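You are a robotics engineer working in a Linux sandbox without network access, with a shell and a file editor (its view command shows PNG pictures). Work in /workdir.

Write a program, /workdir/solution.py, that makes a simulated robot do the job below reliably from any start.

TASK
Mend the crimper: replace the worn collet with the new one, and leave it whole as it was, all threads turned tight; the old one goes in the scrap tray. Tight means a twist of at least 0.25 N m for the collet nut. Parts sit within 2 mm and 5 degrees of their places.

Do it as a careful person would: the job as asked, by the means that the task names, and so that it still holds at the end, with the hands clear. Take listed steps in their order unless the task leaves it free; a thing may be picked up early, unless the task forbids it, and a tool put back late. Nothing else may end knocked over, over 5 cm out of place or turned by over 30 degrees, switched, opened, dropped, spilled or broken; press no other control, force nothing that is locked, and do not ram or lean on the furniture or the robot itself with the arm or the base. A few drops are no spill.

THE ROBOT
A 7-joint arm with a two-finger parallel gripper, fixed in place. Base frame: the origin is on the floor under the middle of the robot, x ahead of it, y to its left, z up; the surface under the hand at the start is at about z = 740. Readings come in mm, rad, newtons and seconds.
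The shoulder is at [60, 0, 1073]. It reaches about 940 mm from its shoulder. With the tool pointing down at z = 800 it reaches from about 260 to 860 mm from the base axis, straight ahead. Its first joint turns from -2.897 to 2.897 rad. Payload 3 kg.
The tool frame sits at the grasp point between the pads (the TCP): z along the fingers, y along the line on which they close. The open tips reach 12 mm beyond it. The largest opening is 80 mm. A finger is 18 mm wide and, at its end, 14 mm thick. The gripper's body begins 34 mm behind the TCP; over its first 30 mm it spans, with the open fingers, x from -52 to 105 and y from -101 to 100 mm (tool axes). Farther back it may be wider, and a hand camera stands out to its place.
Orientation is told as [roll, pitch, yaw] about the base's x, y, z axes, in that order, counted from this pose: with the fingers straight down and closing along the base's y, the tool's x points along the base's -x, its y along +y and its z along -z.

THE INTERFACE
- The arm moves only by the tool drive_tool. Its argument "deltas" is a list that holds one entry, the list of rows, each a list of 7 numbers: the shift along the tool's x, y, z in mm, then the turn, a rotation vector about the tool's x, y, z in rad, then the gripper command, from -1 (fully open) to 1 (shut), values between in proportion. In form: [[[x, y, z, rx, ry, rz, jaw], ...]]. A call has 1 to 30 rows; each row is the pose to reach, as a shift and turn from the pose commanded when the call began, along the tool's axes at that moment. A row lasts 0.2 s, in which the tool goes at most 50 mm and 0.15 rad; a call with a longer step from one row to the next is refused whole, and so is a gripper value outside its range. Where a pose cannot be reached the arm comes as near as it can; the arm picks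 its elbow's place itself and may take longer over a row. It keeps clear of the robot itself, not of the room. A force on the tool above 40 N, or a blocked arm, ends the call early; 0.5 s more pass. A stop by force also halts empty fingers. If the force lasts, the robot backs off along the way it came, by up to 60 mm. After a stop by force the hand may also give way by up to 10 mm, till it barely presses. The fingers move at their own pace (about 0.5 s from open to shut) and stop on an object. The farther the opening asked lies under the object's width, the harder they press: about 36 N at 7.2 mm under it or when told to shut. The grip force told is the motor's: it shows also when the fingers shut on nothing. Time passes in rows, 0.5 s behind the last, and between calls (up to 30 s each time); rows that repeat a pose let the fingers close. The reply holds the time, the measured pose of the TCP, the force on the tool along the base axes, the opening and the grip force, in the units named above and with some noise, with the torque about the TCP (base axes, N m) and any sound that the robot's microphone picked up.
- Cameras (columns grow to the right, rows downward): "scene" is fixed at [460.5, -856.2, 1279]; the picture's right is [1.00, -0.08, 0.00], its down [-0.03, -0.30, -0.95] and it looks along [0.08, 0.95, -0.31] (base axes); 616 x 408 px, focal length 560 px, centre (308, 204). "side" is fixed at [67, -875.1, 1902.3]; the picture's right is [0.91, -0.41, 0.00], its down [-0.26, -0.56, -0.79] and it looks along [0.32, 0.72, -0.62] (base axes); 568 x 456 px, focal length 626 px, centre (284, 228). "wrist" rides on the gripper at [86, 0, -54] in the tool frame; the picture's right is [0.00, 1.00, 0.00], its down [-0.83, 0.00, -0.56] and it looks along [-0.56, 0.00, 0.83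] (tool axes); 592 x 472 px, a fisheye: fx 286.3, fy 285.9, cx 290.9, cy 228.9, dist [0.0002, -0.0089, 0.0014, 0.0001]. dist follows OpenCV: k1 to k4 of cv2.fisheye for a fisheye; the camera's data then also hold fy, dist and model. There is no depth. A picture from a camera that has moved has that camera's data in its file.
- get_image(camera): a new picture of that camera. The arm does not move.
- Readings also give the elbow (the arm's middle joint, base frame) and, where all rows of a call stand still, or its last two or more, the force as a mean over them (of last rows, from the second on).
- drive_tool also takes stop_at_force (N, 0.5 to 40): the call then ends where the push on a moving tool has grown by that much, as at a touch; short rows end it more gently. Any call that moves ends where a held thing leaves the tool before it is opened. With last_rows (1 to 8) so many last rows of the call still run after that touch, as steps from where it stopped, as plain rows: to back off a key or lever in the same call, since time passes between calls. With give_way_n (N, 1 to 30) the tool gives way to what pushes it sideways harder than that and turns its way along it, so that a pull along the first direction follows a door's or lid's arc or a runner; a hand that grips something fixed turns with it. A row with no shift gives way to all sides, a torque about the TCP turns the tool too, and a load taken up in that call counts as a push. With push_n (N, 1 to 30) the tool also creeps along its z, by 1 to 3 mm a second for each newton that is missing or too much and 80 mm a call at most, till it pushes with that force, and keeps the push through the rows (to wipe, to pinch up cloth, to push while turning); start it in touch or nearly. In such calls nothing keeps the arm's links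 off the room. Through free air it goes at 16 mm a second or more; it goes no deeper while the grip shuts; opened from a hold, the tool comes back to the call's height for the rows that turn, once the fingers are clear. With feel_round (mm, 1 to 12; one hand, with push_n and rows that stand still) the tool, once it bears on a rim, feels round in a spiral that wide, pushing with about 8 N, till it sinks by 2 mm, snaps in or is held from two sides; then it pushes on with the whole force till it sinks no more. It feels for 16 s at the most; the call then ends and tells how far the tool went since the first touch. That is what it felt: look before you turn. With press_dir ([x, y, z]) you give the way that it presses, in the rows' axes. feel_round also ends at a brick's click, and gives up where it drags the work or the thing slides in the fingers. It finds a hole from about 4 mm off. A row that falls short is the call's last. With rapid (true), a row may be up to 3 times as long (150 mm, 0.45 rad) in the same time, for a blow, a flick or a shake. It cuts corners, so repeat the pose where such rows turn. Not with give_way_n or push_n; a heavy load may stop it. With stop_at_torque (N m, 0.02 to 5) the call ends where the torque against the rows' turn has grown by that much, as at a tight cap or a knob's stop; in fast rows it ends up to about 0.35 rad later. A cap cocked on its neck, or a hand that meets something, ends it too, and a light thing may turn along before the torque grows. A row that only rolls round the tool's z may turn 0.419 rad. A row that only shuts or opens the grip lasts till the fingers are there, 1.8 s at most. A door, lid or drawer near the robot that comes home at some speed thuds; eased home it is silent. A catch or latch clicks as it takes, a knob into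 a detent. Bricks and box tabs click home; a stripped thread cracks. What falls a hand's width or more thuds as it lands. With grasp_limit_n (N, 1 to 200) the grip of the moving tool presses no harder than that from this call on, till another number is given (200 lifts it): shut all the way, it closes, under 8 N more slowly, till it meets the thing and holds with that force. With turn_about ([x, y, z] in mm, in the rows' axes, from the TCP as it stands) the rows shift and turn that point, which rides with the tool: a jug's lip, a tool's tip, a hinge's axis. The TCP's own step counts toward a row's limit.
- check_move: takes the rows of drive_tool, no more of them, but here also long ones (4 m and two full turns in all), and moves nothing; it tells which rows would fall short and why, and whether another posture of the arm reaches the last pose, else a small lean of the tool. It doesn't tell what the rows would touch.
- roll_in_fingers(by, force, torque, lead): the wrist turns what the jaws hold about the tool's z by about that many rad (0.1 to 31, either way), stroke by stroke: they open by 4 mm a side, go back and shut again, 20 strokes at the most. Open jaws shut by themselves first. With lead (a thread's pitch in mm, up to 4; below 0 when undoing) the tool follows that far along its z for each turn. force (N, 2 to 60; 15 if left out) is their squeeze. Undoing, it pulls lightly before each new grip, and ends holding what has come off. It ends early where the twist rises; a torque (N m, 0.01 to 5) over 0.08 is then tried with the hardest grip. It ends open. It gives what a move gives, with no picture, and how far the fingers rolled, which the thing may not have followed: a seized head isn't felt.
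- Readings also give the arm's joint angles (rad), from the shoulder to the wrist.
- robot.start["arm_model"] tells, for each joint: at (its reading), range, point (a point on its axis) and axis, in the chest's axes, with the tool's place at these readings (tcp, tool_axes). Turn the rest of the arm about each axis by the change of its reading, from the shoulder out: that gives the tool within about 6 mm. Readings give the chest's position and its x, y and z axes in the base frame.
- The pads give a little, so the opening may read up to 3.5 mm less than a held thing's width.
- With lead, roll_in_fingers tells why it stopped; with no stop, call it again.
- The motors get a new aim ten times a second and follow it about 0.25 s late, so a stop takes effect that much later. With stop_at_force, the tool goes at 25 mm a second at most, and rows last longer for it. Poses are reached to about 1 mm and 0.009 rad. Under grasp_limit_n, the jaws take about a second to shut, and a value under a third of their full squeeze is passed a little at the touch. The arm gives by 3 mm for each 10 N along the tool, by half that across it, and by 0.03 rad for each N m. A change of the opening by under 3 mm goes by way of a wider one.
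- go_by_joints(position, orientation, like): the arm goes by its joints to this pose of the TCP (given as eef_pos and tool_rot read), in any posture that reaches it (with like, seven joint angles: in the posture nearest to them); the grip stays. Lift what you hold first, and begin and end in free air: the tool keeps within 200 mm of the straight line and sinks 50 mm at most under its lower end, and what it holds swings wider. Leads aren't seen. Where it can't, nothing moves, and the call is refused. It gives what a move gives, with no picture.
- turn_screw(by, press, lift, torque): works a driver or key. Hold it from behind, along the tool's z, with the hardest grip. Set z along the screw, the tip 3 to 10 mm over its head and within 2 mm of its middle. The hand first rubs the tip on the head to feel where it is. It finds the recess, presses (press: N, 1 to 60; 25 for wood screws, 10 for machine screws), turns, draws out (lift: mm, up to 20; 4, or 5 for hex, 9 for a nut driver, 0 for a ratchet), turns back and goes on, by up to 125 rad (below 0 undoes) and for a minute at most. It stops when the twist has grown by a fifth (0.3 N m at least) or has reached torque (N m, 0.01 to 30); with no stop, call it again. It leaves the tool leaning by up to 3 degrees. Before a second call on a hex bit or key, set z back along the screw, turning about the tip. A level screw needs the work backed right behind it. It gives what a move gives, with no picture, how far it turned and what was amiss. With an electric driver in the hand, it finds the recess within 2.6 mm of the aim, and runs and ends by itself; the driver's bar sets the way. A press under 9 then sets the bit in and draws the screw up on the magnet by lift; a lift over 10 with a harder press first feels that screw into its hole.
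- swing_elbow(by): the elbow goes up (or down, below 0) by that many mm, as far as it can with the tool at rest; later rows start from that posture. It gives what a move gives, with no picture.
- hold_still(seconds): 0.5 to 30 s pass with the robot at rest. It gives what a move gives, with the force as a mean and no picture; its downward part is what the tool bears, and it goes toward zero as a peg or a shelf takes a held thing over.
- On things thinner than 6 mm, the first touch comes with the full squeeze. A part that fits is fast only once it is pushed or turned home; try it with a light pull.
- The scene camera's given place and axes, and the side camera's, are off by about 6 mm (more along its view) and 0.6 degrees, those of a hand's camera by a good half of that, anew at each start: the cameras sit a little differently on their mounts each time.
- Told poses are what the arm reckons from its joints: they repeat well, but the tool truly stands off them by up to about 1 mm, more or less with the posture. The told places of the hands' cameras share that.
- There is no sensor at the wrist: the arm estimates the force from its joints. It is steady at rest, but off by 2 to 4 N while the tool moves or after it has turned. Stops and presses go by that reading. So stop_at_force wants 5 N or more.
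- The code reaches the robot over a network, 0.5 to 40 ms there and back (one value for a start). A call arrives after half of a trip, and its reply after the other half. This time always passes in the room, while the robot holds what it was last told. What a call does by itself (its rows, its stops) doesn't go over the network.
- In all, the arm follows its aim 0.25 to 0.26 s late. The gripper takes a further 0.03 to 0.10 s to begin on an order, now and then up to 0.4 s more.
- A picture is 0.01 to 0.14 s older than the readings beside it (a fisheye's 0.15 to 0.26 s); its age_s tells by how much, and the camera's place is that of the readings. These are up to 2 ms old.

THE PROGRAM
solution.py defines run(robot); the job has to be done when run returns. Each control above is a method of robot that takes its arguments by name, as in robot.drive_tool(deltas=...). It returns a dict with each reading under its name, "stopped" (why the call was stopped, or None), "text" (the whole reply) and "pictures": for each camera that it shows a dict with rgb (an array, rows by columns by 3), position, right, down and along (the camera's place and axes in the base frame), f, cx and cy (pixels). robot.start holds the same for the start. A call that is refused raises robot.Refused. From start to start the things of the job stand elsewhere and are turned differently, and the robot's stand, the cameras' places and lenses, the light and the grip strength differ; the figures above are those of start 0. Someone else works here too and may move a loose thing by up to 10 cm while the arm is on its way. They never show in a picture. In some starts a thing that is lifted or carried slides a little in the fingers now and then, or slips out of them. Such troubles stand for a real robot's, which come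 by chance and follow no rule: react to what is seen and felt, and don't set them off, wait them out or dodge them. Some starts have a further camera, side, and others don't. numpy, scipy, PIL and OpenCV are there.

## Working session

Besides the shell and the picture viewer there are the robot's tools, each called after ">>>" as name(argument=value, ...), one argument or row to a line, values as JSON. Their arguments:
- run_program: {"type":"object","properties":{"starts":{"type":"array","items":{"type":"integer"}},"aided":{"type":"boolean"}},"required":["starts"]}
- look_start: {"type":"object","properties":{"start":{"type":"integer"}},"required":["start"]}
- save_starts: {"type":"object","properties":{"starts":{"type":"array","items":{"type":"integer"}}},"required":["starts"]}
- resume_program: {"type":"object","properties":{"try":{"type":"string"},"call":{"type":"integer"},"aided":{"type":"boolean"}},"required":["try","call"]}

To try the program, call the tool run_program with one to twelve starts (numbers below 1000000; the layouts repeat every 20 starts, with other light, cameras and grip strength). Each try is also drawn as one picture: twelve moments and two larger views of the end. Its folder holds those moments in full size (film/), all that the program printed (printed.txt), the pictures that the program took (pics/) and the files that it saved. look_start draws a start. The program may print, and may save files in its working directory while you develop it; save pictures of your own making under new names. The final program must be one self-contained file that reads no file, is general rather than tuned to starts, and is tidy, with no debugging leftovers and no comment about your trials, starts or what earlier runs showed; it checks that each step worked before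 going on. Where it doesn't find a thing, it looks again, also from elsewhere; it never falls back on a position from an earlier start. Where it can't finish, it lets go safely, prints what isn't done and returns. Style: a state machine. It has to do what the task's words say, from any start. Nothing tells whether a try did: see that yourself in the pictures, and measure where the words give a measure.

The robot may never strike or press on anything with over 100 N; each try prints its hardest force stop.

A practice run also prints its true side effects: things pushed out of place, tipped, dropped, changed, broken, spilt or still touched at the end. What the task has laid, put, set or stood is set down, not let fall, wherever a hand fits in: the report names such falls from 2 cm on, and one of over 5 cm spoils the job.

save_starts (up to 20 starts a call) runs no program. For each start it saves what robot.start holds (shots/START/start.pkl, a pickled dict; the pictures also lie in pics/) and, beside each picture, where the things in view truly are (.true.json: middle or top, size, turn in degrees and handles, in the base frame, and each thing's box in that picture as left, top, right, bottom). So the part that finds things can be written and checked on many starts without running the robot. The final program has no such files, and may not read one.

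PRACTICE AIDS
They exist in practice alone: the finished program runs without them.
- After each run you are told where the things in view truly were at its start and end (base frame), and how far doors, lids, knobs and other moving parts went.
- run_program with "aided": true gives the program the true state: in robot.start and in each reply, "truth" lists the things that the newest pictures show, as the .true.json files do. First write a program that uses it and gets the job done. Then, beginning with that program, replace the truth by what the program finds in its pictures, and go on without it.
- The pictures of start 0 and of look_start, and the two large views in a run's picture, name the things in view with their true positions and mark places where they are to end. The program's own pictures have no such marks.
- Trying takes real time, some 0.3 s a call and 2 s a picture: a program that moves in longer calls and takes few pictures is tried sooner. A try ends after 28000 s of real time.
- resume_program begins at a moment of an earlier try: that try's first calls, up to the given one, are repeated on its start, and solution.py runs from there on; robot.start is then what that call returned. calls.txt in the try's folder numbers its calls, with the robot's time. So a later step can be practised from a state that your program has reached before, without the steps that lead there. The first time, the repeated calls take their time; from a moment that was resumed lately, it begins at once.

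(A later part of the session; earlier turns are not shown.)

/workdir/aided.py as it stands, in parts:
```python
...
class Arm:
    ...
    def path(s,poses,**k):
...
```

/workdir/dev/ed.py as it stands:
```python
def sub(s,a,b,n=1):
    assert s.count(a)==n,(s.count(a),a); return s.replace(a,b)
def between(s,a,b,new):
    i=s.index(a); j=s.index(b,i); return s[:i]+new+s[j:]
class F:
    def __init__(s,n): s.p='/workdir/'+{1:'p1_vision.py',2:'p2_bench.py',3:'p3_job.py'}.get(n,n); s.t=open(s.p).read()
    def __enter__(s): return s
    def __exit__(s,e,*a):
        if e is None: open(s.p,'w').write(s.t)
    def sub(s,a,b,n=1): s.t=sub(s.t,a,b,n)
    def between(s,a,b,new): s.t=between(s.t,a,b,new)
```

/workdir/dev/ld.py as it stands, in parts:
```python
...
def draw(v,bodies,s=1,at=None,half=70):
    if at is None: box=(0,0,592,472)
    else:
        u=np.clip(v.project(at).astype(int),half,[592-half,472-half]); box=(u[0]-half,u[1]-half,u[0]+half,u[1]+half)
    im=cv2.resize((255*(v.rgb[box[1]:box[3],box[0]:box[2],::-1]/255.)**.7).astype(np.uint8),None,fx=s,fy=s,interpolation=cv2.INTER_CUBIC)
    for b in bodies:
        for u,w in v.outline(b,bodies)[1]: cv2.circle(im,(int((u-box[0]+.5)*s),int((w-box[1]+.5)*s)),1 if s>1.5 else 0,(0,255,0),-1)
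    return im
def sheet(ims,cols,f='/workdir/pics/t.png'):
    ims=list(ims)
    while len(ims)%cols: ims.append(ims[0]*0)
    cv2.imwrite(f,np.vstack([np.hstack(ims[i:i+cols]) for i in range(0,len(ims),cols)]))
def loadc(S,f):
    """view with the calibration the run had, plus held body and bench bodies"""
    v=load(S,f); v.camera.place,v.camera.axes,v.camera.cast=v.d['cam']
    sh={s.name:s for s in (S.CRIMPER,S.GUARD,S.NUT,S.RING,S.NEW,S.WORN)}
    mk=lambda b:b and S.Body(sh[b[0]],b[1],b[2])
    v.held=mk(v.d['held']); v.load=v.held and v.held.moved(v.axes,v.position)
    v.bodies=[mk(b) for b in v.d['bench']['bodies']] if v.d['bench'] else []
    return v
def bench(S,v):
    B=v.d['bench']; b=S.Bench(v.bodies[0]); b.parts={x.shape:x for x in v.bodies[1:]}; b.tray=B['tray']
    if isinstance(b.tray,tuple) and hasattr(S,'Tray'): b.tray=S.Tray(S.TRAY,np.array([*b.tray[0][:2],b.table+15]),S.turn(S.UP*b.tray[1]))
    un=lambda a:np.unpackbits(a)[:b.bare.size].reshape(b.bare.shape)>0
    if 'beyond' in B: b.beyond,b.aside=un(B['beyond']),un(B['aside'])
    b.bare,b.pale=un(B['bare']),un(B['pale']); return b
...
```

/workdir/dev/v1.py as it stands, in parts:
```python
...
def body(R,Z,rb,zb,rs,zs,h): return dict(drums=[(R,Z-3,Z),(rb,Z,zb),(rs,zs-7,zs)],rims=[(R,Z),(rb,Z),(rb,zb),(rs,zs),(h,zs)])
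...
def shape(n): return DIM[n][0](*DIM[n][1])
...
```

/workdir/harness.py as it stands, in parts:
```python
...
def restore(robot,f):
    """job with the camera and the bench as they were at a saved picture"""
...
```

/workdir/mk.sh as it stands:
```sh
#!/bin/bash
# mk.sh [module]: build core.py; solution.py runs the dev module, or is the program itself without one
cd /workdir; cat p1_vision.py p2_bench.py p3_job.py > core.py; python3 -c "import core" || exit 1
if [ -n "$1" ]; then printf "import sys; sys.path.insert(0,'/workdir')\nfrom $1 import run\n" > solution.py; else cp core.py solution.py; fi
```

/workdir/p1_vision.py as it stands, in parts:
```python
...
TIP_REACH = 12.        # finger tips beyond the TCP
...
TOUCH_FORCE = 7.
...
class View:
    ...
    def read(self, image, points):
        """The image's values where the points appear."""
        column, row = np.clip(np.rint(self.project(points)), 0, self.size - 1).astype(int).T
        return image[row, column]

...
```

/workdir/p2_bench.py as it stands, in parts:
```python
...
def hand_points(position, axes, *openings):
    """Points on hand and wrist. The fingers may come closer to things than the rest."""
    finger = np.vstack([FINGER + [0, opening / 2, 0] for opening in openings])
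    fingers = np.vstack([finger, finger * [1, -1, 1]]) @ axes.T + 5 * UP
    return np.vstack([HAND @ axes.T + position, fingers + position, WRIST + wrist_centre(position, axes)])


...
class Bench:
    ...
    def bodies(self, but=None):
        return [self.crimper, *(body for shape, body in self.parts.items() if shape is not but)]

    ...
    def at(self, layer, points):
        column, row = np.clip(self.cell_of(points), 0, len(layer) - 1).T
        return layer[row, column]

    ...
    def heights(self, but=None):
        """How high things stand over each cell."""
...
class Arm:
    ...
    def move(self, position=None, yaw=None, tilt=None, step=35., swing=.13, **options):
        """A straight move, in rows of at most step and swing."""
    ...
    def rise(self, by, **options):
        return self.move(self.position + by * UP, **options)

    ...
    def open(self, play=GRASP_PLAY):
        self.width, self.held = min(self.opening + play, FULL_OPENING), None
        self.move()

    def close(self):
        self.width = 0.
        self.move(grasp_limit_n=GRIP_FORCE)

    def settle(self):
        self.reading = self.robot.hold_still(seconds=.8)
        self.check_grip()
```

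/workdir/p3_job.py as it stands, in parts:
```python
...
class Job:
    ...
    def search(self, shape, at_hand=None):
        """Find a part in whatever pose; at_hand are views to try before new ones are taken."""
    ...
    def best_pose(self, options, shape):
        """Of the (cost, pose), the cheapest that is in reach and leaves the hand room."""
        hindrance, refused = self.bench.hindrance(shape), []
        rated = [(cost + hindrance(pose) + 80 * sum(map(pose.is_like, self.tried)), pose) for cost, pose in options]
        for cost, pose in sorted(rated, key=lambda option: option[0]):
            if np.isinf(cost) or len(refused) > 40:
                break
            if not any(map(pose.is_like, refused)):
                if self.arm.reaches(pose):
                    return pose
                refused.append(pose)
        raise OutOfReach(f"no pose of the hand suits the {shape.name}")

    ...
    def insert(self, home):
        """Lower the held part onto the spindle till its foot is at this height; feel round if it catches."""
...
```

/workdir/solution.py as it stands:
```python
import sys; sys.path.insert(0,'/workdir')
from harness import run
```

```bash
cd /workdir && grep -v "^Done" runs/049_start8/log.txt | sed -n '34,90p' | cut -c1-175; for r in 034_start2*; do :; done; grep -c "slipped" runs/034_*/log.txt runs/032_*/log.txt runs/031_*/log.txt 2>/dev/null | tr '\n' ' '; diff <(grep -n "hold=\|GRIP_FORCE =" dev/core_ctx4.py) <(grep -n "hold=\|GRIP_FORCE =" core.py)
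```

```text
  #32 inspect [484.87 -59.59 748.87] [-0.43 -0.9   0.02] True
  #32 search new collet [484.84 -59.4  749.88] [-0.43 -0.9  -0.01] err [-0.16  0.6  -0.12] true tilt 90
  #32 locate new collet [484.84 -59.4  749.88] lean 1.58 0.71 err [-0.16  0.6  -0.12] true tilt 90
  #33 locate new collet [484.81 -59.47 749.88] lean 1.58 0.69 err [-0.19  0.53 -0.12] true tilt 90
    take [-0.23  0.    7.17] [ 0.93 -0.   -0.38] o 18.7 yaw 1.13 tilt -0.40
Setback (fit the new collet): the new collet slipped out of the fingers
  #34 locate finger guard [593.35  31.93 768.98] lean 0.00 0.87 err [-0.65 -0.07 -0.02] true tilt 0
  #35 locate collet nut [430.81  29.15 756.48] lean 0.00 0.73 err [-0.19  0.15  0.48] true tilt 0
  #36 locate thrust ring [367.19 173.41 745.74] lean 0.03 0.86 err [ 0.19  0.41 -0.26] true tilt 0
  #38 candidates [('0.32', [565.0, 36.0, 807.0]), ('0.31', [576.0, 53.0, 807.0]), ('0.30', [566.0, 45.0, 808.0])]
  #40 inspect [565.42  36.02 807.01] [-0.18 -0.98 -0.04] False
  #42 inspect [575.91  53.15 807.4 ] [ 0.81  0.58 -0.01] False
  #44 candidates [('0.35', [577.0, 53.0, 808.0]), ('0.32', [576.0, 54.0, 807.0]), ('0.32', [576.0, 54.0, 807.0])]
  #46 candidates [('0.55', [486.0, -178.0, 749.0]), ('0.42', [484.0, -177.0, 750.0]), ('0.41', [487.0, -177.0, 750.0])]
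    SHORT [474.0, -173.4, 898.7] [0.003, 0.686, 2.772] [-0.627, 0.136, 0.225, 2.894, 0.01, -0.572, -3.196] n: row 4 (row 4: joint 6 at its end (1 is at the shoulder); short by
Setback (fit the new collet): a pose was out of reach
  #49 locate finger guard [593.66  32.   768.98] lean 0.00 0.82 err [-0.34  0.   -0.02] true tilt 0
  #50 locate collet nut [430.72  29.22 756.48] lean 0.00 0.78 err [-0.28  0.22  0.48] true tilt 0
  #51 locate thrust ring [367.17 173.73 745.74] lean 0.02 0.86 err [ 0.17  0.73 -0.26] true tilt 0
  #52 locate new collet [ 486.93 -177.79  749.42] lean 1.57 0.53 err [-0.07  0.21 -0.58] true tilt 90
  #53 locate new collet [ 486.96 -177.79  749.42] lean 1.57 0.51 err [-0.04  0.21 -0.58] true tilt 90
    take [ 4.87  0.   15.87] [ 0.  1. -0.] o 37.1 yaw 2.77 tilt 0.70
  #54 hold [ 4.7  -0.02 15.87] 2.368 0.72 err [ 0.57  0.68 -1.05] true tilt 91
Setback (fit the new collet): the new collet slipped out of the fingers
  #55 locate finger guard [593.56  32.08 768.98] lean 0.00 0.85 err [-0.44  0.08 -0.02] true tilt 0
  #56 locate collet nut [430.77  29.43 756.48] lean 0.00 0.77 err [-0.23  0.43  0.48] true tilt 0
  #57 locate thrust ring [367.47 173.81 745.74] lean 0.03 0.86 err [ 0.47  0.81 -0.26] true tilt 0
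  #59 candidates [('0.61', [480.0, -51.0, 750.0]), ('0.54', [486.0, -53.0, 751.0]), ('0.49', [479.0, -51.0, 750.0])]
  #62 inspect [480.34 -50.93 750.4 ] [-0.92  0.38  0.02] True
  #62 search new collet [481.42 -51.72 749.65] [-0.92  0.38  0.01] err [ 0.42  0.28 -0.35] true tilt 90
  #62 locate new collet [481.42 -51.72 749.65] lean 1.57 0.70 err [ 0.42  0.28 -0.35] true tilt 90
  #63 locate new collet [481.24 -51.86 749.65] lean 1.57 0.67 err [ 0.24  0.14 -0.35] true tilt 90
    take [-0.29  0.    6.33] [ 0.94 -0.   -0.35] o 18.7 yaw -0.39 tilt -0.35
  #64 hold [-0.74  0.13  6.32] 1.214 0.62 err [-0.36  0.06 -0.61] true tilt 18
    touch True foot [398.8  280.4  742.52] lean 0.31 yaw 2.00 tilt 0.90 t 549.2
  #65 locate new collet [397.66 282.66 758.98] lean 0.00 0.70 err [-0.34 -0.34 -0.02] true tilt 0
    take [0.23 0.   8.21] [ 0. -0. -1.] o 19.1 yaw -0.00 tilt 0.00
  #66 hold [0.06 0.11 8.21] 0.002 0.71 err [-0.97 -0.13 -0.01] true tilt 0
    touch True foot [509.53 170.07 800.99] lean 0.00 yaw 0.00 tilt 0.00 t 576.7
  #67 locate new collet [509.31 170.16 819.98] lean 0.00 0.60 err [-0.69  0.16 -0.02] true tilt 0
  #68 locate thrust ring [366.86 173.82 745.74] lean 0.02 0.83 err [-0.14  0.82 -0.26] true tilt 0
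    take [0.22 0.   8.26] [ 0.  0. -1.] o 29.2 yaw -0.00 tilt 0.00
  #69 hold [-0.14  0.01  8.25] 0.001 0.82 err [-0.58 -0.01 -0.05] true tilt 0
    touch True foot [509.82 170.18 824.85] lean 0.00 yaw 0.00 tilt 0.00 t 604.0
  #70 locate thrust ring [509.19 170.27 830.98] lean 0.00 0.91 err [-0.81  0.27 -0.02] true tilt 0
  #71 locate collet nut [430.78  29.48 756.48] lean 0.00 0.68 err [-0.22  0.48  0.48] true tilt 0
  #72 locate collet nut [430.81  29.49 756.48] lean 0.00 0.68 err [-0.19  0.49  0.48] true tilt 0
    take [-0.22  0.    4.42] [ 0. -0. -1.] o 42.1 yaw -0.00 tilt 0.00
  #73 hold [-0.19  0.09  4.41] 0.002 0.86 err [-0.22  0.68  0.29] true tilt 0
    touch True foot [509.38 170.01 813.79] lean 0.00 yaw 0.00 tilt 0.00 t 636.6
  #74 locate collet nut [509.83 170.31 829.15] lean 0.00 0.83 err [-0.17  0.31 -0.85] true tilt 0
    roll 17.977 None [510.4, 170.6, 829.9] [-0.005, 0.004, -2.166] 
    roll 3.875 the twist at the wrist rose to the torque asked for [509.6, 170.1, 831.8] [-0.002, -0.002, -0.157] 
Twist on the collet nut: 0.33 N m
  #75 locate collet nut [509.81 169.94 823.99] lean 0.00 0.81 err [-0.19 -0.06 -0.01] true tilt 0
  #76 locate finger guard [593.71  32.11 768.98] lean 0.00 0.85 err [-0.29  0.11 -0.02] true tilt 0
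    take [-0.06  0.   12.92] [-0.  0. -1.] o 58.1 yaw -0.00 tilt 0.00
1,5c1,5
< 33:GRIP_FORCE = 34.
< 72:              "yellow", seat=50, hold=42, settles=.55)
< 75:            "grey", seat=67.7, hold=21, settles=.6)
< 77:             "blue", seat=85, hold=14.5, settles=.8, reversible=True)
< 80:            "yellow", seat=61, hold=28, settles=.4)
---
> 36:GRIP_FORCE = 34.
> 75:              "yellow", seat=50, hold=42, settles=.55)
> 78:            "grey", seat=67.7, hold=21, settles=.6)
> 80:             "blue", seat=85, hold=14.5, settles=.8, reversible=True)
> 83:            "yellow", seat=61, hold=28, settles=.4)
```

```bash
cd /workdir && grep -n "locate thrust ring" runs/049_start16/log.txt | cut -c1-120; grep -n "get_image" runs/049_start16/calls.txt | sed -n '17,21p'; cat > exp12.py <<'E'
import sys; sys.path.insert(0,'/workdir')
import numpy as np, core as S, harness as H, glob
def run(robot):
    job,spy=H.restore(robot,glob.glob('/workdir/runs/049_start16/x_019_*.pkl')[0]); arm=job.arm; b=job.bench
    def truth():
        t={x['name']:x for x in robot.get_image(camera='wrist')['truth']}.get('thrust ring'); return t and (t['centre'],t['tilt'])
    ring=b.parts[S.RING]; print(ring.centre,truth())
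    for hold in (12.5,14.5,17,18.5,20,21,22,23):
        arm.width=48; arm.move(ring.foot+(hold+12)*S.UP,0,0); arm.move(ring.foot+hold*S.UP,step=4); arm.move(); f=arm.reading['force']
        arm.close(); o=arm.opening; arm.rise(8,step=3); arm.settle(); arm.settle()
        print(hold,'force',f,'opening',o,arm.opening,'grip',arm.reading['grip_force'],'tcp',arm.measured_position,truth())
        arm.rise(-8,step=3); arm.width=48; arm.move()
E
./mk.sh exp12
```

```text
18:  #17 locate thrust ring [559.79 219.82 830.66] lean 0.00 0.88 err [-0.21 -0.18 -0.34] true tilt 0
22:  #19 locate thrust ring [431.64 219.52 745.66] lean 0.00 0.87 err [-0.36 -0.48 -0.34] true tilt 0
37:  #26 locate thrust ring [431.82 219.61 745.66] lean 0.00 0.87 err [-0.18 -0.39 -0.34] true tilt 0
41:  #28 locate thrust ring [559.98 220.04 830.66] lean 0.00 0.88 err [-0.02  0.04 -0.34] true tilt 0
133:133 185.4 s get_image
144:144 198.3 s get_image
153:153 209.1 s get_image
157:157 213.0 s get_image
168:168 226.8 s get_image
```

>>> resume_program(
  try="runs/049_start16",
  call=153,
  aided=true,
)

```text
start 16: the program ran to its end; ended at 297 s after 81 calls; force stops 0; side effects: none; picture: runs/050_start16/film.png
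truly, at the start (base frame, mm): new collet middle [692.0, 246.0, 759.0], turned 50.0 degrees; collet nut middle [560.0, 220.0, 824.0], turned -90.0 degrees; finger guard middle [560.0, 220.0, 819.0], turned -90.0 degrees; worn collet middle [560.0, 220.0, 820.0], turned -90.0 degrees; scrap top [630.0, 375.0, 744.0], turned -90.0 degrees; red plug middle [559.0, -68.0, 746.0], turned -90.0 degrees; red air hose middle [443.0, -110.0, 743.0]; red plug middle [559.0, -152.0, 746.0], turned -90.0 degrees
truly, at the end (base frame, mm): new collet middle [692.0, 246.0, 759.0], turned 50.0 degrees; thrust ring middle [431.0, 220.0, 746.0], turned -90.0 degrees; collet nut middle [453.0, 100.0, 756.0], turned -122.0 degrees; finger guard middle [551.0, 73.0, 769.0], turned -90.0 degrees; worn collet middle [560.0, 220.0, 820.0], turned -90.0 degrees; scrap top [630.0, 375.0, 744.0], turned -90.0 degrees; scrap tray middle [630.0, 375.0, 755.0], turned -90.0 degrees; red plug middle [559.0, -68.0, 746.0], turned -90.0 degrees; red air hose middle [443.0, -110.0, 743.0]; leaflet middle [828.0, 217.0, 873.0], turned -89.0 degrees; red plug middle [559.0, -152.0, 746.0], turned -90.0 degrees; green plug middle [559.0, -208.0, 746.0], turned -90.0 degrees
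[432.17 219.52 745.66] ([432.0, 220.0, 746.0], 0)
12.5 force [-1.2, -0.1, 1.3] opening 29.3 29.3 grip 33.0 tcp [432.4 220.2 760.3] ([432.0, 220.0, 754.0], 0)
14.5 force [-1.1, -0.2, -0.3] opening 29.0 29.0 grip 33.4 tcp [432.4 219.8 762.1] ([432.0, 220.0, 754.0], 0)
17 force [0.0, -1.2, 0.3] opening 29.0 29.0 grip 32.6 tcp [432.4 219.9 764.4] ([432.0, 220.0, 754.0], 0)
18.5 force [-1.4, 0.0, 1.7] opening 28.8 28.8 grip 32.6 tcp [432.6 219.9 766.4] ([432.0, 220.0, 754.0], 0)
20 force [-0.5, 0.4, 1.8] opening 28.6 28.6 grip 32.7 tcp [432.7 219.5 767.5] ([432.0, 220.0, 754.0], 0)
21 force [0.1, -1.6, 1.8] opening 28.6 28.6 grip 33.2 tcp [432.8 220.  768.4] ([432.0, 220.0, 754.0], 0)
22 force [0.3, -0.7, -0.5] opening 28.6 28.6 grip 32.9 tcp [432.8 219.9 769.2] ([432.0, 220.0, 754.0], 0)
23 force [0.3, -1.0, 0.3] opening 28.6 28.6 grip 32.8 tcp [432.7 219.8 770. ] ([431.0, 220.0, 754.0], 0)
```

```bash
cd /workdir && python3 - <<'E'
import sys; sys.path.insert(0,'dev')
from ed import F
with F(1) as f:
    f.sub("seat=85, hold=14.5,","seat=85, hold=7,")
    f.sub("# height at which the TCP takes it","# height at which the TCP takes it, if the tips have room")
with F(2) as f:
    f.sub("(body.bottom + 2 - tips)","(body.bottom + 1 - tips)")
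with F(3) as f:
    f.sub("np.linalg.norm(arm.held.foot) > shape.hold + 8","np.linalg.norm(arm.held.foot) > max(shape.hold, TIP_REACH) + 8")
E
./mk.sh harness
```

```text
(no output)
```

>>> run_program(
  starts=[19,18,14,8,7,4,2,0],
  aided=true,
)

```text
start 19: the program ran to its end; ended at 567 s after 343 calls; force stops 1, the hardest at 40 N; side effects: none; picture: runs/051_start19/film.png
truly, at the start (base frame, mm): new collet middle [458.0, 277.0, 759.0], turned -55.0 degrees; finger guard middle [510.0, 170.0, 819.0], turned -90.0 degrees; worn collet middle [510.0, 170.0, 820.0], turned -90.0 degrees; scrap top [580.0, 325.0, 744.0], turned -90.0 degrees; red plug middle [509.0, -118.0, 746.0], turned -90.0 degrees
truly, at the end (base frame, mm): new collet middle [510.0, 170.0, 820.0], turned -32.0 degrees; collet nut middle [510.0, 170.0, 824.0], turned 17.0 degrees; finger guard middle [510.0, 170.0, 819.0], turned -90.0 degrees; worn collet middle [582.0, 327.0, 763.0], turned -90.0 degrees; scrap top [580.0, 325.0, 744.0], turned -90.0 degrees; scrap tray middle [580.0, 325.0, 755.0], turned -90.0 degrees; red plug middle [509.0, -118.0, 746.0], turned -90.0 degrees; red air hose middle [393.0, -160.0, 743.0]; leaflet middle [805.0, 106.0, 873.0], turned -99.0 degrees; red plug middle [509.0, -202.0, 746.0], turned -90.0 degrees
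Setback (take off the collet nut): the collet nut slipped out of the fingers
Twist on the collet nut: 0.46 N m
sounds ['pop', 'snap'] cpu 32

start 18: the program ran to its end; ended at 589 s after 362 calls; force stops 1, the hardest at 40 N; side effects: none; picture: runs/051_start18/film.png
truly, at the start (base frame, mm): new collet middle [498.0, 263.0, 759.0], turned 53.0 degrees; finger guard middle [610.0, 220.0, 819.0], turned -90.0 degrees; scrap top [680.0, 375.0, 744.0], turned -90.0 degrees
truly, at the end (base frame, mm): new collet middle [610.0, 220.0, 820.0], turned 53.0 degrees; collet nut middle [610.0, 220.0, 824.0], turned 14.0 degrees; finger guard middle [610.0, 220.0, 819.0], turned -90.0 degrees; worn collet middle [679.0, 374.0, 763.0], turned 16.0 degrees; scrap top [680.0, 375.0, 744.0], turned -90.0 degrees; scrap tray middle [680.0, 375.0, 755.0], turned -90.0 degrees; red plug middle [609.0, -68.0, 746.0], turned -90.0 degrees; red air hose middle [493.0, -110.0, 743.0]; leaflet middle [913.0, 180.0, 873.0], turned -100.0 degrees
Setback (put the worn collet in the scrap tray): the worn collet slipped out of the fingers
Twist on the collet nut: 0.42 N m
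sounds ['pop', 'snap'] cpu 35

start 14: the program ran to its end; ended at 540 s after 333 calls; force stops 0; side effects: none; picture: runs/051_start14/film.png
truly, at the start (base frame, mm): new collet middle [617.0, 375.0, 759.0], turned -49.0 degrees; collet nut middle [510.0, 320.0, 824.0], turned -90.0 degrees; finger guard middle [510.0, 320.0, 819.0], turned -90.0 degrees; worn collet middle [510.0, 320.0, 820.0], turned -90.0 degrees; scrap top [580.0, 475.0, 744.0], turned -90.0 degrees; leaflet middle [792.0, 301.0, 873.0], turned -83.0 degrees; red plug middle [509.0, 32.0, 746.0], turned -90.0 degrees
truly, at the end (base frame, mm): new collet middle [510.0, 320.0, 820.0], turned -49.0 degrees; collet nut middle [510.0, 320.0, 824.0], turned 8.0 degrees; finger guard middle [510.0, 320.0, 819.0], turned -90.0 degrees; worn collet middle [578.0, 476.0, 763.0], turned -90.0 degrees; scrap top [580.0, 475.0, 744.0], turned -90.0 degrees; scrap tray middle [580.0, 475.0, 755.0], turned -90.0 degrees; red plug middle [509.0, 32.0, 746.0], turned -90.0 degrees; leaflet middle [792.0, 301.0, 873.0], turned -83.0 degrees; red air hose middle [393.0, -10.0, 743.0]; red plug middle [509.0, -52.0, 746.0], turned -90.0 degrees
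Twist on the collet nut: 0.33 N m
sounds ['pop', 'snap'] cpu 28

start 8: the program ran to its end; ended at 800 s after 554 calls; force stops 1, the hardest at 40 N; side effects: none; picture: runs/051_start8/film.png
truly, at the start (base frame, mm): new collet middle [509.0, -7.0, 759.0], turned -118.0 degrees; collet nut middle [510.0, 170.0, 824.0], turned -90.0 degrees; finger guard middle [510.0, 170.0, 819.0], turned -90.0 degrees; scrap top [580.0, 325.0, 744.0], turned -90.0 degrees; red air hose middle [393.0, -160.0, 743.0]; red plug middle [509.0, -118.0, 746.0], turned -90.0 degrees; red plug middle [509.0, -202.0, 746.0], turned -90.0 degrees; green plug middle [509.0, -258.0, 746.0], turned -90.0 degrees; green air hose middle [393.0, -300.0, 743.0]
truly, at the end (base frame, mm): new collet middle [510.0, 170.0, 820.0], turned -119.0 degrees; collet nut middle [510.0, 170.0, 824.0], turned 21.0 degrees; finger guard middle [510.0, 170.0, 819.0], turned -90.0 degrees; worn collet middle [581.0, 327.0, 754.0], turned 90.0 degrees; scrap top [580.0, 325.0, 744.0], turned -90.0 degrees; scrap tray middle [580.0, 325.0, 755.0], turned -90.0 degrees; red plug middle [509.0, -118.0, 746.0], turned -90.0 degrees; leaflet middle [768.0, 84.0, 873.0], turned -85.0 degrees; red air hose middle [393.0, -160.0, 743.0]
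Setback (put the worn collet in the scrap tray): the worn collet slipped out of the fingers
Setback (put the worn collet in the scrap tray): the fingers met something on their way down
Setback (put the worn collet in the scrap tray): the fingers met something on their way down
Setback (put the worn collet in the scrap tray): the fingers met something on their way down
Setback (put the worn collet in the scrap tray): the fingers met something on their way down
Setback (put the worn collet in the scrap tray): the fingers met something on their way down
Setback (fit the thrust ring): the thrust ring slipped out of the fingers
Twist on the collet nut: 0.38 N m
sounds ['pop', 'snap'] cpu 66

start 7: the program ran to its end; ended at 530 s after 333 calls; force stops 0; side effects: none; picture: runs/051_start7/film.png
truly, at the start (base frame, mm): new collet middle [503.0, 168.0, 759.0], turned 97.0 degrees; collet nut middle [460.0, 370.0, 824.0], turned -90.0 degrees; finger guard middle [460.0, 370.0, 819.0], turned -90.0 degrees; worn collet middle [460.0, 370.0, 820.0], turned -90.0 degrees; scrap top [530.0, 525.0, 744.0], turned -90.0 degrees; scrap tray middle [530.0, 525.0, 755.0], turned -90.0 degrees; leaflet middle [710.0, 314.0, 873.0], turned -91.0 degrees; red plug middle [459.0, 82.0, 746.0], turned -90.0 degrees
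truly, at the end (base frame, mm): new collet middle [460.0, 370.0, 820.0], turned 179.0 degrees; collet nut middle [460.0, 370.0, 824.0], turned 1.0 degrees; finger guard middle [460.0, 370.0, 819.0], turned -90.0 degrees; worn collet middle [531.0, 526.0, 763.0], turned -90.0 degrees; scrap top [530.0, 525.0, 744.0], turned -90.0 degrees; scrap tray middle [530.0, 525.0, 755.0], turned -90.0 degrees; leaflet middle [710.0, 314.0, 873.0], turned -91.0 degrees; red plug middle [459.0, 82.0, 746.0], turned -90.0 degrees; red air hose middle [343.0, 40.0, 743.0]
Twist on the collet nut: 0.38 N m
sounds ['pop', 'snap'] cpu 28

start 4: the program ran to its end; ended at 576 s after 336 calls; force stops 2, the hardest at 40 N; side effects: none; picture: runs/051_start4/film.png
truly, at the start (base frame, mm): new collet middle [496.0, 69.0, 759.0], turned -113.0 degrees; collet nut middle [510.0, 170.0, 824.0], turned -90.0 degrees; finger guard middle [510.0, 170.0, 819.0], turned -90.0 degrees; scrap top [580.0, 325.0, 744.0], turned -90.0 degrees
truly, at the end (base frame, mm): new collet middle [510.0, 170.0, 820.0], turned -172.0 degrees; collet nut middle [510.0, 170.0, 824.0], turned 10.0 degrees; finger guard middle [510.0, 170.0, 819.0], turned -90.0 degrees; worn collet middle [579.0, 326.0, 763.0], turned -90.0 degrees; scrap top [580.0, 325.0, 744.0], turned -90.0 degrees; scrap tray middle [580.0, 325.0, 755.0], turned -90.0 degrees; red plug middle [509.0, -118.0, 746.0], turned -90.0 degrees; red air hose middle [393.0, -160.0, 743.0]; leaflet middle [787.0, 99.0, 873.0], turned -93.0 degrees; red plug middle [509.0, -202.0, 746.0], turned -90.0 degrees
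Twist on the collet nut: 0.43 N m
sounds ['pop', 'snap'] cpu 27

start 2: the program ran to its end; ended at 694 s after 424 calls; force stops 1, the hardest at 40 N; side effects: none; picture: runs/051_start2/film.png
truly, at the start (base frame, mm): new collet middle [702.0, 270.0, 759.0], turned 87.0 degrees; collet nut middle [560.0, 370.0, 824.0], turned -90.0 degrees; finger guard middle [560.0, 370.0, 819.0], turned -90.0 degrees; worn collet middle [560.0, 370.0, 820.0], turned -90.0 degrees; scrap top [584.0, 217.0, 744.0], turned 10.0 degrees
truly, at the end (base frame, mm): new collet middle [560.0, 370.0, 820.0], turned 75.0 degrees; collet nut middle [560.0, 370.0, 824.0], turned 5.0 degrees; finger guard middle [560.0, 370.0, 819.0], turned -35.0 degrees; worn collet middle [586.0, 217.0, 763.0], turned -90.0 degrees; scrap top [584.0, 217.0, 744.0], turned 10.0 degrees; scrap tray middle [584.0, 217.0, 755.0], turned 10.0 degrees; red plug middle [559.0, 82.0, 746.0], turned -90.0 degrees; red air hose middle [443.0, 40.0, 743.0]; leaflet middle [853.0, 317.0, 873.0], turned -96.0 degrees; red plug middle [559.0, -2.0, 746.0], turned -90.0 degrees
Setback (take off the finger guard): the finger guard slipped out of the fingers
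Setback (take off the finger guard): the finger guard slipped out of the fingers
Setback (take off the thrust ring): the arm was stopped in row 1: the force on the tool passed its limit at 40 N (the readings are from after the stop
Twist on the collet nut: 0.41 N m
sounds ['pop', 'thud', 'snap'] cpu 60

start 0: the program ran to its end; ended at 631 s after 392 calls; force stops 1, the hardest at 40 N; side effects: none; picture: runs/051_start0/film.png
truly, at the start (base frame, mm): new collet middle [517.0, 241.0, 759.0], turned 42.0 degrees; collet nut middle [610.0, 320.0, 824.0], turned -90.0 degrees; finger guard middle [610.0, 320.0, 819.0], turned -90.0 degrees; scrap top [643.0, 145.0, 744.0], turned 95.0 degrees; scrap tray middle [643.0, 145.0, 755.0], turned 95.0 degrees
truly, at the end (base frame, mm): new collet middle [610.0, 320.0, 820.0], turned 42.0 degrees; collet nut middle [610.0, 320.0, 824.0], turned 10.0 degrees; finger guard middle [610.0, 320.0, 819.0], turned 102.0 degrees; worn collet middle [643.0, 143.0, 763.0], turned -159.0 degrees; scrap top [643.0, 145.0, 744.0], turned 95.0 degrees; scrap tray middle [643.0, 145.0, 755.0], turned 95.0 degrees; red plug middle [609.0, 32.0, 746.0], turned -90.0 degrees; leaflet middle [870.0, 232.0, 873.0], turned -80.0 degrees; red air hose middle [493.0, -10.0, 743.0]; red plug middle [609.0, -52.0, 746.0], turned -90.0 degrees
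Setback (take off the finger guard): the finger guard slipped out of the fingers
Setback (fit the thrust ring): the thrust ring slipped out of the fingers
Twist on the collet nut: 0.43 N m
sounds ['pop', 'thud', 'snap'] cpu 48
```

```bash
cd /workdir; for r in 19 18 8 4 2 0; do echo "== $r"; grep -B3 -A1 "40 N\|limit" runs/051_start$r/log.txt | cut -c1-190; done; echo; grep -v "^Done" runs/051_start8/log.txt | sed -n '20,72p' | cut -c1-170
```

```text
== 19
  #21 locate thrust ring [510.31 170.43 831.21] lean 0.00 0.91 err [0.31 0.43 0.21] true tilt 0
    take [0.09 0.   0.89] [ 0. -0. -1.] o 29.2 yaw 0.00 tilt 0.00
  #22 hold [-0.03 -0.01  0.88] 0.002 0.82 err [0.73 0.19 0.32] true tilt 0
    !  stopped in row 10: the force on the tool passed its limit at 40 N (the readings are from a [381.4, 170.1, 753.1] o 29.2 t 219.3
    touch True foot [381.43 170.09 746.22] lean 0.00 yaw -0.00 tilt 0.00 t 219.3
== 18
    touch True foot [609.63 219.76 813.67] lean 0.00 yaw 0.00 tilt 0.00 t 358.9
  #38 locate collet nut [610.02 219.67 829.89] lean 0.00 0.83 err [ 0.02 -0.33 -0.11] true tilt 0
    roll 17.802 None [609.9, 219.6, 830.5] [-0.002, -0.003, -1.956] 
    roll 3.194 the force on the tool passed its limit at 40 N (the readings are from after the stop); the commanded pose is now the measured one [611.4, 218.4, 831.3] [0.0, 0.0, -0.801] 
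Twist on the collet nut: 0.42 N m
== 8
  #17 locate thrust ring [509.45 170.13 830.95] lean 0.00 0.91 err [-0.55  0.13 -0.05] true tilt 0
    take [-0.15  0.    1.75] [ 0.  0. -1.] o 29.2 yaw 0.00 tilt 0.00
  #18 hold [-0.61  0.03  1.74] 0.002 0.79 err [-0.02 -0.2  -0.14] true tilt 0
    !  stopped in row 11: the force on the tool passed its limit at 40 N (the readings are from a [398.3, 278.0, 752.2] o 29.2 t 203.6
    touch True foot [398.88 277.79 744.46] lean 0.00 yaw -0.40 tilt 0.00 t 203.6
== 4
  #23 locate new collet [494.91  67.83 757.65] lean 0.00 0.73 err [-1.09 -1.17 -1.35] true tilt 0
    take [0.49 0.   8.55] [ 0.  0. -1.] o 18.9 yaw 1.00 tilt 0.00
  #24 hold [-0.06  0.17  8.53] -0.000 0.63 err [-0.63 -0.01 -1.13] true tilt 0
    !  stopped in row 8: the force on the tool passed its limit at 40 N (the readings are from af [509.7, 169.2, 827.5] o 18.9 t 265.8
    touch True foot [509.81 169.37 799.97] lean 0.00 yaw -0.00 tilt -0.00 t 265.8
  #25 locate new collet [509.12 169.7  818.65] lean 0.00 0.62 err [-0.88 -0.3  -1.35] true tilt 0
Done: fit the new collet
  #26 locate thrust ring [422.64  43.74 744.65] lean 0.00 0.85 err [-1.36 -0.26 -1.35] true tilt 0
    !  stopped in row 13: the force on the tool passed its limit at 40 N (the readings are from a [421.9, 44.2, 752.9] o 48.0 t 280.8
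    TOUCH empty [421.9  44.2 752.9] 751.6535406685484
== 2
    take [0.36 0.   0.85] [ 0.01  0.   -1.  ] o 29.3 yaw 0.00 tilt 0.00
  #35 hold [ 0.09 -0.04  0.84] 0.007 0.76 err [-0.12  0.03 -0.54] true tilt 1
    touch True foot [476.14 175.16 745.66] lean 0.01 yaw 2.00 tilt 0.00 t 325.8
    !  stopped in row 1: the force on the tool passed its limit at 40 N (the readings are from af [473.8, 174.4, 752.6] o 34.6 t 326.6
Setback (take off the thrust ring): the arm was stopped in row 1: the force on the tool passed its limit at 40 N (the readings are from after the stop); the commanded pose is now the measure
  #36 NOT CONFIRMED thrust ring [476.14 175.16 746.05] lean 0.00 err [55.14 20.16  0.05] true tilt 0
== 0
  #23 locate thrust ring [609.23 319.98 830.67] lean 0.00 0.91 err [-0.77 -0.02 -0.33] true tilt 0
    take [-0.53  0.    0.83] [ 0.  0. -1.] o 29.3 yaw 0.00 tilt 0.00
  #24 hold [-1.08 -0.09  0.82] 0.000 0.76 err [-0.12 -0.29 -0.92] true tilt 0
    !  stopped in row 10: the force on the tool passed its limit at 40 N (the readings are from a [446.9, 281.2, 752.3] o 29.3 t 261.4
    touch True foot [447.98 281.11 745.48] lean 0.00 yaw -0.00 tilt 0.00 t 261.4

  #19 locate thrust ring [398.41 277.03 745.95] lean 0.00 0.87 err [-0.59  0.03 -0.05] true tilt 0
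  #20 locate worn collet [509.12 170.06 819.95] lean 0.00 0.63 err [-0.88  0.06 -0.05] true tilt 0
    take [0.05 0.   9.25] [ 0.  0. -1.] o 19.1 yaw 0.00 tilt 0.00
Setback (put the worn collet in the scrap tray): the worn collet slipped out of the fingers
  #21 candidates [('0.73', [600.0, 144.0, 750.0]), ('0.73', [600.0, 143.0, 749.0]), ('0.67', [592.0, 155.0, 759.0])]
  #21 tray holds False False
  #23 candidates [('0.78', [600.0, 143.0, 750.0]), ('0.78', [600.0, 143.0, 750.0]), ('0.78', [600.0, 143.0, 750.0])]
  #26 inspect [599.83 143.37 749.68] [ 0.73 -0.68  0.03] True
  #26 search worn collet [599.93 143.78 749.91] [ 0.73 -0.68 -0.01] err [-0.07  0.78 -0.09] true tilt 90
  #26 locate worn collet [599.93 143.78 749.91] lean 1.58 0.69 err [-0.07  0.78 -0.09] true tilt 90
    TOUCH empty [600.21 143.52 764.  ] 753.4144249739281
Setback (put the worn collet in the scrap tray): the fingers met something on their way down
  #27 locate new collet [508.4   -7.16 758.95] lean 0.00 0.67 err [-0.6  -0.16 -0.05] true tilt 0
  #28 locate finger guard [419.81  29.19 768.95] lean 0.00 0.85 err [-0.19  0.19 -0.05] true tilt 0
  #29 locate collet nut [585.56  37.75 756.45] lean 0.00 0.77 err [-0.44 -0.25  0.45] true tilt 0
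  #30 locate thrust ring [398.33 277.01 745.95] lean 0.00 0.86 err [-0.67  0.01 -0.05] true tilt 0
  #31 candidates [('0.74', [600.0, 143.0, 749.0]), ('0.74', [600.0, 143.0, 750.0]), ('0.64', [592.0, 155.0, 759.0])]
  #31 tray holds False False
  #32 locate worn collet [599.89 143.45 749.91] lean 1.58 0.74 err [-0.11  0.45 -0.09] true tilt 90
    TOUCH empty [600.16 143.19 763.7 ] 753.4144654856514
Setback (put the worn collet in the scrap tray): the fingers met something on their way down
  #33 locate new collet [508.16  -7.08 758.95] lean 0.00 0.76 err [-0.84 -0.08 -0.05] true tilt 0
  #34 locate finger guard [419.89  29.13 768.95] lean 0.00 0.85 err [-0.11  0.13 -0.05] true tilt 0
  #35 locate collet nut [585.64  37.73 756.45] lean 0.00 0.80 err [-0.36 -0.27  0.45] true tilt 0
  #36 locate thrust ring [398.51 276.93 745.95] lean 0.00 0.86 err [-0.49 -0.07 -0.05] true tilt 0
  #37 candidates [('0.73', [601.0, 142.0, 749.0]), ('0.72', [600.0, 142.0, 749.0]), ('0.72', [600.0, 143.0, 750.0])]
  #37 tray holds False False
  #38 locate worn collet [600.05 143.66 749.91] lean 1.58 0.71 err [ 0.05  0.66 -0.09] true tilt 90
    TOUCH empty [599.9 143.8 764.4] 752.9797923408496
Setback (put the worn collet in the scrap tray): the fingers met something on their way down
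  #39 locate new collet [508.19  -6.87 758.95] lean 0.00 0.78 err [-0.81  0.13 -0.05] true tilt 0
  #40 locate finger guard [419.95  28.96 768.95] lean 0.00 0.86 err [-0.05 -0.04 -0.05] true tilt 0
  #41 locate collet nut [585.79  37.68 756.45] lean 0.00 0.81 err [-0.21 -0.32  0.45] true tilt 0
  #42 locate thrust ring [398.17 277.16 745.95] lean 0.00 0.86 err [-0.83  0.16 -0.05] true tilt 0
  #43 candidates [('0.77', [601.0, 142.0, 749.0]), ('0.76', [600.0, 143.0, 750.0]), ('0.76', [601.0, 142.0, 749.0])]
  #43 tray holds False False
  #44 locate worn collet [599.76 143.77 749.91] lean 1.58 0.69 err [-0.24  0.77 -0.09] true tilt 90
    TOUCH empty [600.04 143.51 763.9 ] 753.4146829781057
Setback (put the worn collet in the scrap tray): the fingers met something on their way down
  #45 locate new collet [508.07  -7.21 758.95] lean 0.00 0.78 err [-0.93 -0.21 -0.05] true tilt 0
  #46 locate finger guard [419.59  29.09 768.95] lean 0.00 0.86 err [-0.41  0.09 -0.05] true tilt 0
  #47 locate collet nut [585.75  37.84 756.45] lean 0.00 0.80 err [-0.25 -0.16  0.45] true tilt 0
  #48 locate thrust ring [398.36 276.76 745.95] lean 0.00 0.86 err [-0.64 -0.24 -0.05] true tilt 0
  #49 candidates [('0.73', [601.0, 143.0, 749.0]), ('0.72', [600.0, 143.0, 750.0]), ('0.68', [593.0, 155.0, 759.0])]
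  #49 tray holds False False
  #50 locate worn collet [600.01 143.59 749.91] lean 1.58 0.72 err [ 0.01  0.59 -0.09] true tilt 90
    TOUCH empty [600.28 143.33 763.5 ] 753.4147986608085
Setback (put the worn collet in the scrap tray): the fingers met something on their way down
  #51 locate new collet [508.15  -7.34 758.95] lean 0.00 0.75 err [-0.85 -0.34 -0.05] true tilt 0
  #52 locate finger guard [420.    28.95 768.95] lean 0.00 0.83 err [ 0.   -0.05 -0.05] true tilt 0
  #53 locate collet nut [585.78  37.75 756.45] lean 0.00 0.81 err [-0.22 -0.25  0.45] true tilt 0
  #54 locate thrust ring [398.36 277.15 745.95] lean 0.00 0.87 err [-0.64  0.15 -0.05] true tilt 0
  #55 candidates [('0.75', [601.0, 142.0, 749.0]), ('0.75', [601.0, 143.0, 749.0]), ('0.75', [601.0, 143.0, 749.0])]
```

```bash
cd /workdir && python3 - <<'E'
import sys; sys.path.insert(0,'dev')
from ed import F
with F(1) as f:
    f.sub("seat=85, hold=7,","seat=85, hold=14.5,")
    f.sub("# height at which the TCP takes it, if the tips have room","# height at which the TCP takes it")
with F(2) as f:
    f.sub("(body.bottom + 1 - tips)","(body.bottom + 2 - tips)")
with F(3) as f:
    f.sub("np.linalg.norm(arm.held.foot) > max(shape.hold, TIP_REACH) + 8","np.linalg.norm(arm.held.foot) > shape.hold + 8")
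E
./mk.sh harness; grep -v "^Done" runs/051_start8/log.txt | sed -n '73,82p' | cut -c1-170; cat > dev/s7.py <<'E'
import sys; sys.path.insert(0,'/workdir/dev')
from ld import *; import core as S
ims=[]
for n in (26,32,38,44,50,56):
    v=loadc(S,glob.glob(f'runs/051_start8/x_{n:03d}_*.png')[0]); b=bench(S,v); r=v.d['last']
    yaw=np.arctan2(-v.axes[0,1],v.axes[1,1]); tilt=np.arcsin(v.axes[2,0])
    P=np.array([*v.position[:2],753.4]); H=b.heights(S.WORN)
    pts=S.hand_points(P,v.axes,r['opening']); c=pts[:,2]-b.table-b.at(H,pts)
    print(n,v.position,'yaw %.2f tilt %.2f'%(yaw,tilt),'o',r['opening'],'least clearance %.1f'%c.min(),'at',(pts[c.argmin()]-P)@v.axes,pts[c.argmin()]-b.crimper.foot)
    if n in (26,44,56): ims.append(draw(v,b.bodies(),1))
sheet(ims,3)
E
python3 dev/s7.py
```

```text
  #55 tray holds False False
  #56 locate worn collet [599.89 143.7  749.91] lean 1.58 0.82 err [-0.11  0.7  -0.09] true tilt 90
    TOUCH empty [598.83 144.69 759.2 ] 754.8337111813183
    take [-1.78  0.    9.13] [0.97 0.   0.25] o 18.7 yaw 2.39 tilt 0.25
  #57 hold [-1.38  0.15  9.14] 1.822 0.51 err [-0.45 -0.33  0.3 ] true tilt 90
    touch True foot [599.45 325.91 754.78] lean 1.57 yaw -0.00 tilt 0.25 t 472.0
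  #58 candidates [('0.68', [581.0, 327.0, 754.0]), ('0.68', [581.0, 327.0, 754.0]), ('0.47', [594.0, 327.0, 754.0])]
  #58 tray holds True err [-0.34  0.    0.02] true tilt 90
  #59 locate new collet [507.95  -6.95 758.95] lean 0.00 0.78 err [-1.05  0.05 -0.05] true tilt 0
    take [1.35 0.   7.36] [ 0.  0. -1.] o 18.7 yaw -0.00 tilt 0.00
26 [600.9 143.  810.9] yaw 2.39 tilt -0.05 o 37.4 least clearance -3.3 at [-5.64 32.7   7.01] [ 64.37 -46.8    6.73]
32 [600.4 142.3 811.3] yaw 2.38 tilt -0.05 o 37.4 least clearance -3.3 at [-2.07 32.72  7.01] [ 66.28 -49.82   6.7 ]
38 [600.7 142.6 811.1] yaw 2.38 tilt -0.05 o 37.8 least clearance -3.4 at [-2.07 32.9   7.01] [ 66.52 -49.67   6.57]
44 [600.4 143.2 811. ] yaw 2.39 tilt -0.00 o 37.4 least clearance -3.6 at [-1.81 32.7   7.  ] [ 66.96 -49.5    6.43]
50 [600.3 142.3 811.5] yaw -0.76 tilt 0.05 o 37.8 least clearance -23.0 at [ 78.75 -28.   -34.  ] [15.43  4.74 51.54]
56 [601.7 141.4 813.4] yaw 2.38 tilt -0.30 o 37.4 least clearance -24.0 at [105. -28. -34.] [191.26 -84.24  15.13]
```

View /workdir/pics/t.png

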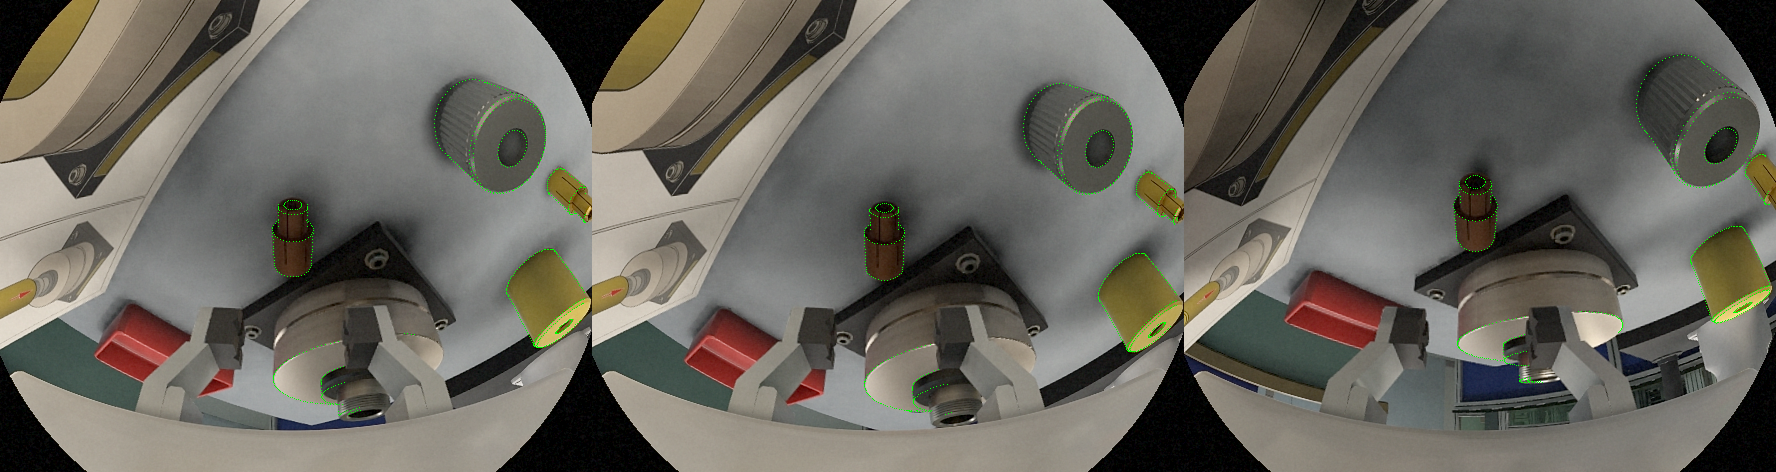

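```bash
cd /workdir && sed -i 's/+ 80 \* sum(map(pose.is_like, self.tried))/+ 160 * sum(map(pose.is_like, self.tried))/' p3_job.py && ./mk.sh harness && python3 - <<'E'
import glob,re,collections,numpy as np
z=collections.defaultdict(list); stops=[]
for run in sorted(glob.glob('runs/0[3-9]*')):
    try: L=open(run+'/log.txt').read().split('\n')
    except: continue
    for i,l in enumerate(L):
        m=re.search(r'calibrated \[(.*?)\]',l)
        if m: z[int(run.split('start')[1])].append(round(float(m[1].split()[2])-740,1))
        if 'limit at 40' in l and not l.startswith('Setback') and not run.startswith('runs/051'):
            part=[x for x in L[:i] if ' locate ' in x]
            stops.append((run[5:],'roll' if 'roll' in l else L[i+1].strip()[:60],part[-1].split('locate')[1].split('[')[0] if part else ''))
print({k:v for k,v in sorted(z.items())}); print(len([s for s in stops if s[1]=='roll']),'in roll')
for s in stops:
    if s[1]!='roll': print(s)
E
```

```text
{0: [-0.3, -0.3], 1: [0.4, -0.1], 2: [-0.1, 0.2, 0.0], 3: [0.4, 0.3], 4: [-1.8, -1.2, -1.4], 5: [0.2, 0.3], 6: [-0.1, -0.4], 7: [0.0, -0.1, -0.0, -0.1], 8: [-0.0, -0.0, -0.0], 9: [-0.1, -0.2, -0.8], 10: [-1.1, -0.9], 11: [0.1], 12: [-0.5], 13: [0.2, 0.1], 14: [0.0, -0.1, -0.0, -0.2], 15: [-0.5], 16: [-0.3], 17: [-0.1, -0.1, -0.4], 18: [-0.2, 0.2], 19: [-0.3, 0.2], 24: [-0.3]}
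2 in roll
('044_start4', 'touch True foot [509.76 169.33 799.99] lean 0.00 yaw 0.00 ti', ' new collet ')
('044_start4', 'touch True foot [509.47 169.34 812.23] lean 0.00 yaw -0.00 t', ' collet nut ')
```

```bash
cd /workdir && python3 - <<'E'
import sys; sys.path.insert(0,'dev')
from ed import F
with F(2) as f:
    f.sub("force=TOUCH_FORCE, step=3.)","force=TOUCH_FORCE, step=2.)")
E
./mk.sh harness; awk 'length>120{print FILENAME":"FNR": "length": "$0}' p1_vision.py p2_bench.py p3_job.py; python3 -m pyflakes core.py 2>&1 | head; python3 - <<'E'
import ast,re,collections
src=open('/workdir/core.py').read(); t=ast.parse(src)
words=collections.Counter(re.findall(r'[A-Za-z_]\w*',src))
for n in ast.walk(t):
    if isinstance(n,(ast.FunctionDef,ast.ClassDef)) and words[n.name]<2: print('unused def',n.name)
    if isinstance(n,ast.Name) and isinstance(n.ctx,ast.Store) and words[n.id]<2: print('unused name',n.id,n.lineno)
    if isinstance(n,ast.Attribute) and isinstance(n.ctx,ast.Store) and words[n.attr]<2: print('unused attr',n.attr)
for f in ast.walk(t):
    if isinstance(f,ast.FunctionDef):
        st={n.id for n in ast.walk(f) if isinstance(n,ast.Name) and isinstance(n.ctx,ast.Store)}|{a.arg for a in f.args.args}
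        ld={n.id for n in ast.walk(f) if isinstance(n,ast.Name) and isinstance(n.ctx,ast.Load)}
        if st-ld-{'_','self','cls'}: print(f.name,'never reads',st-ld-{'_','self','cls'})
E
```

```text
p2_bench.py:272: 121:         zones = ((0, DECK_RADIUS + 5, np.inf), (PLATE_TOP, DECK_RADIUS, PLATE_REACH + 7), (DECK_TOP, 0, DECK_RADIUS + 5))
p2_bench.py:274: 121:                 + [body.top for body in self.parts.values() if np.linalg.norm(xy - body.centre[:2]) < body.shape.radius])
p3_job.py:438: 122:             options += [(cost + less, Pose(position, yaw, tilt, 2 * shape.radius, GRASP_PLAY - less)) for less in (0, 10)]
p3_job.py:440: 123:             for yaw, tilt, aside in itertools.product(heading + np.pi * np.arange(-1.5, 2), TILTS[::2], (-8, -4, 0, 4, 8)):
p3_job.py:609: 125:                 spindle = fitted(bench.crimper, [view], others, (.5, .5, .3, 1e-4, 1e-4, 1e-4), reaches=(3, 2, 2)).centre[:2]
python3.13: No module named pyflakes
hides never reads {'eye'}
```

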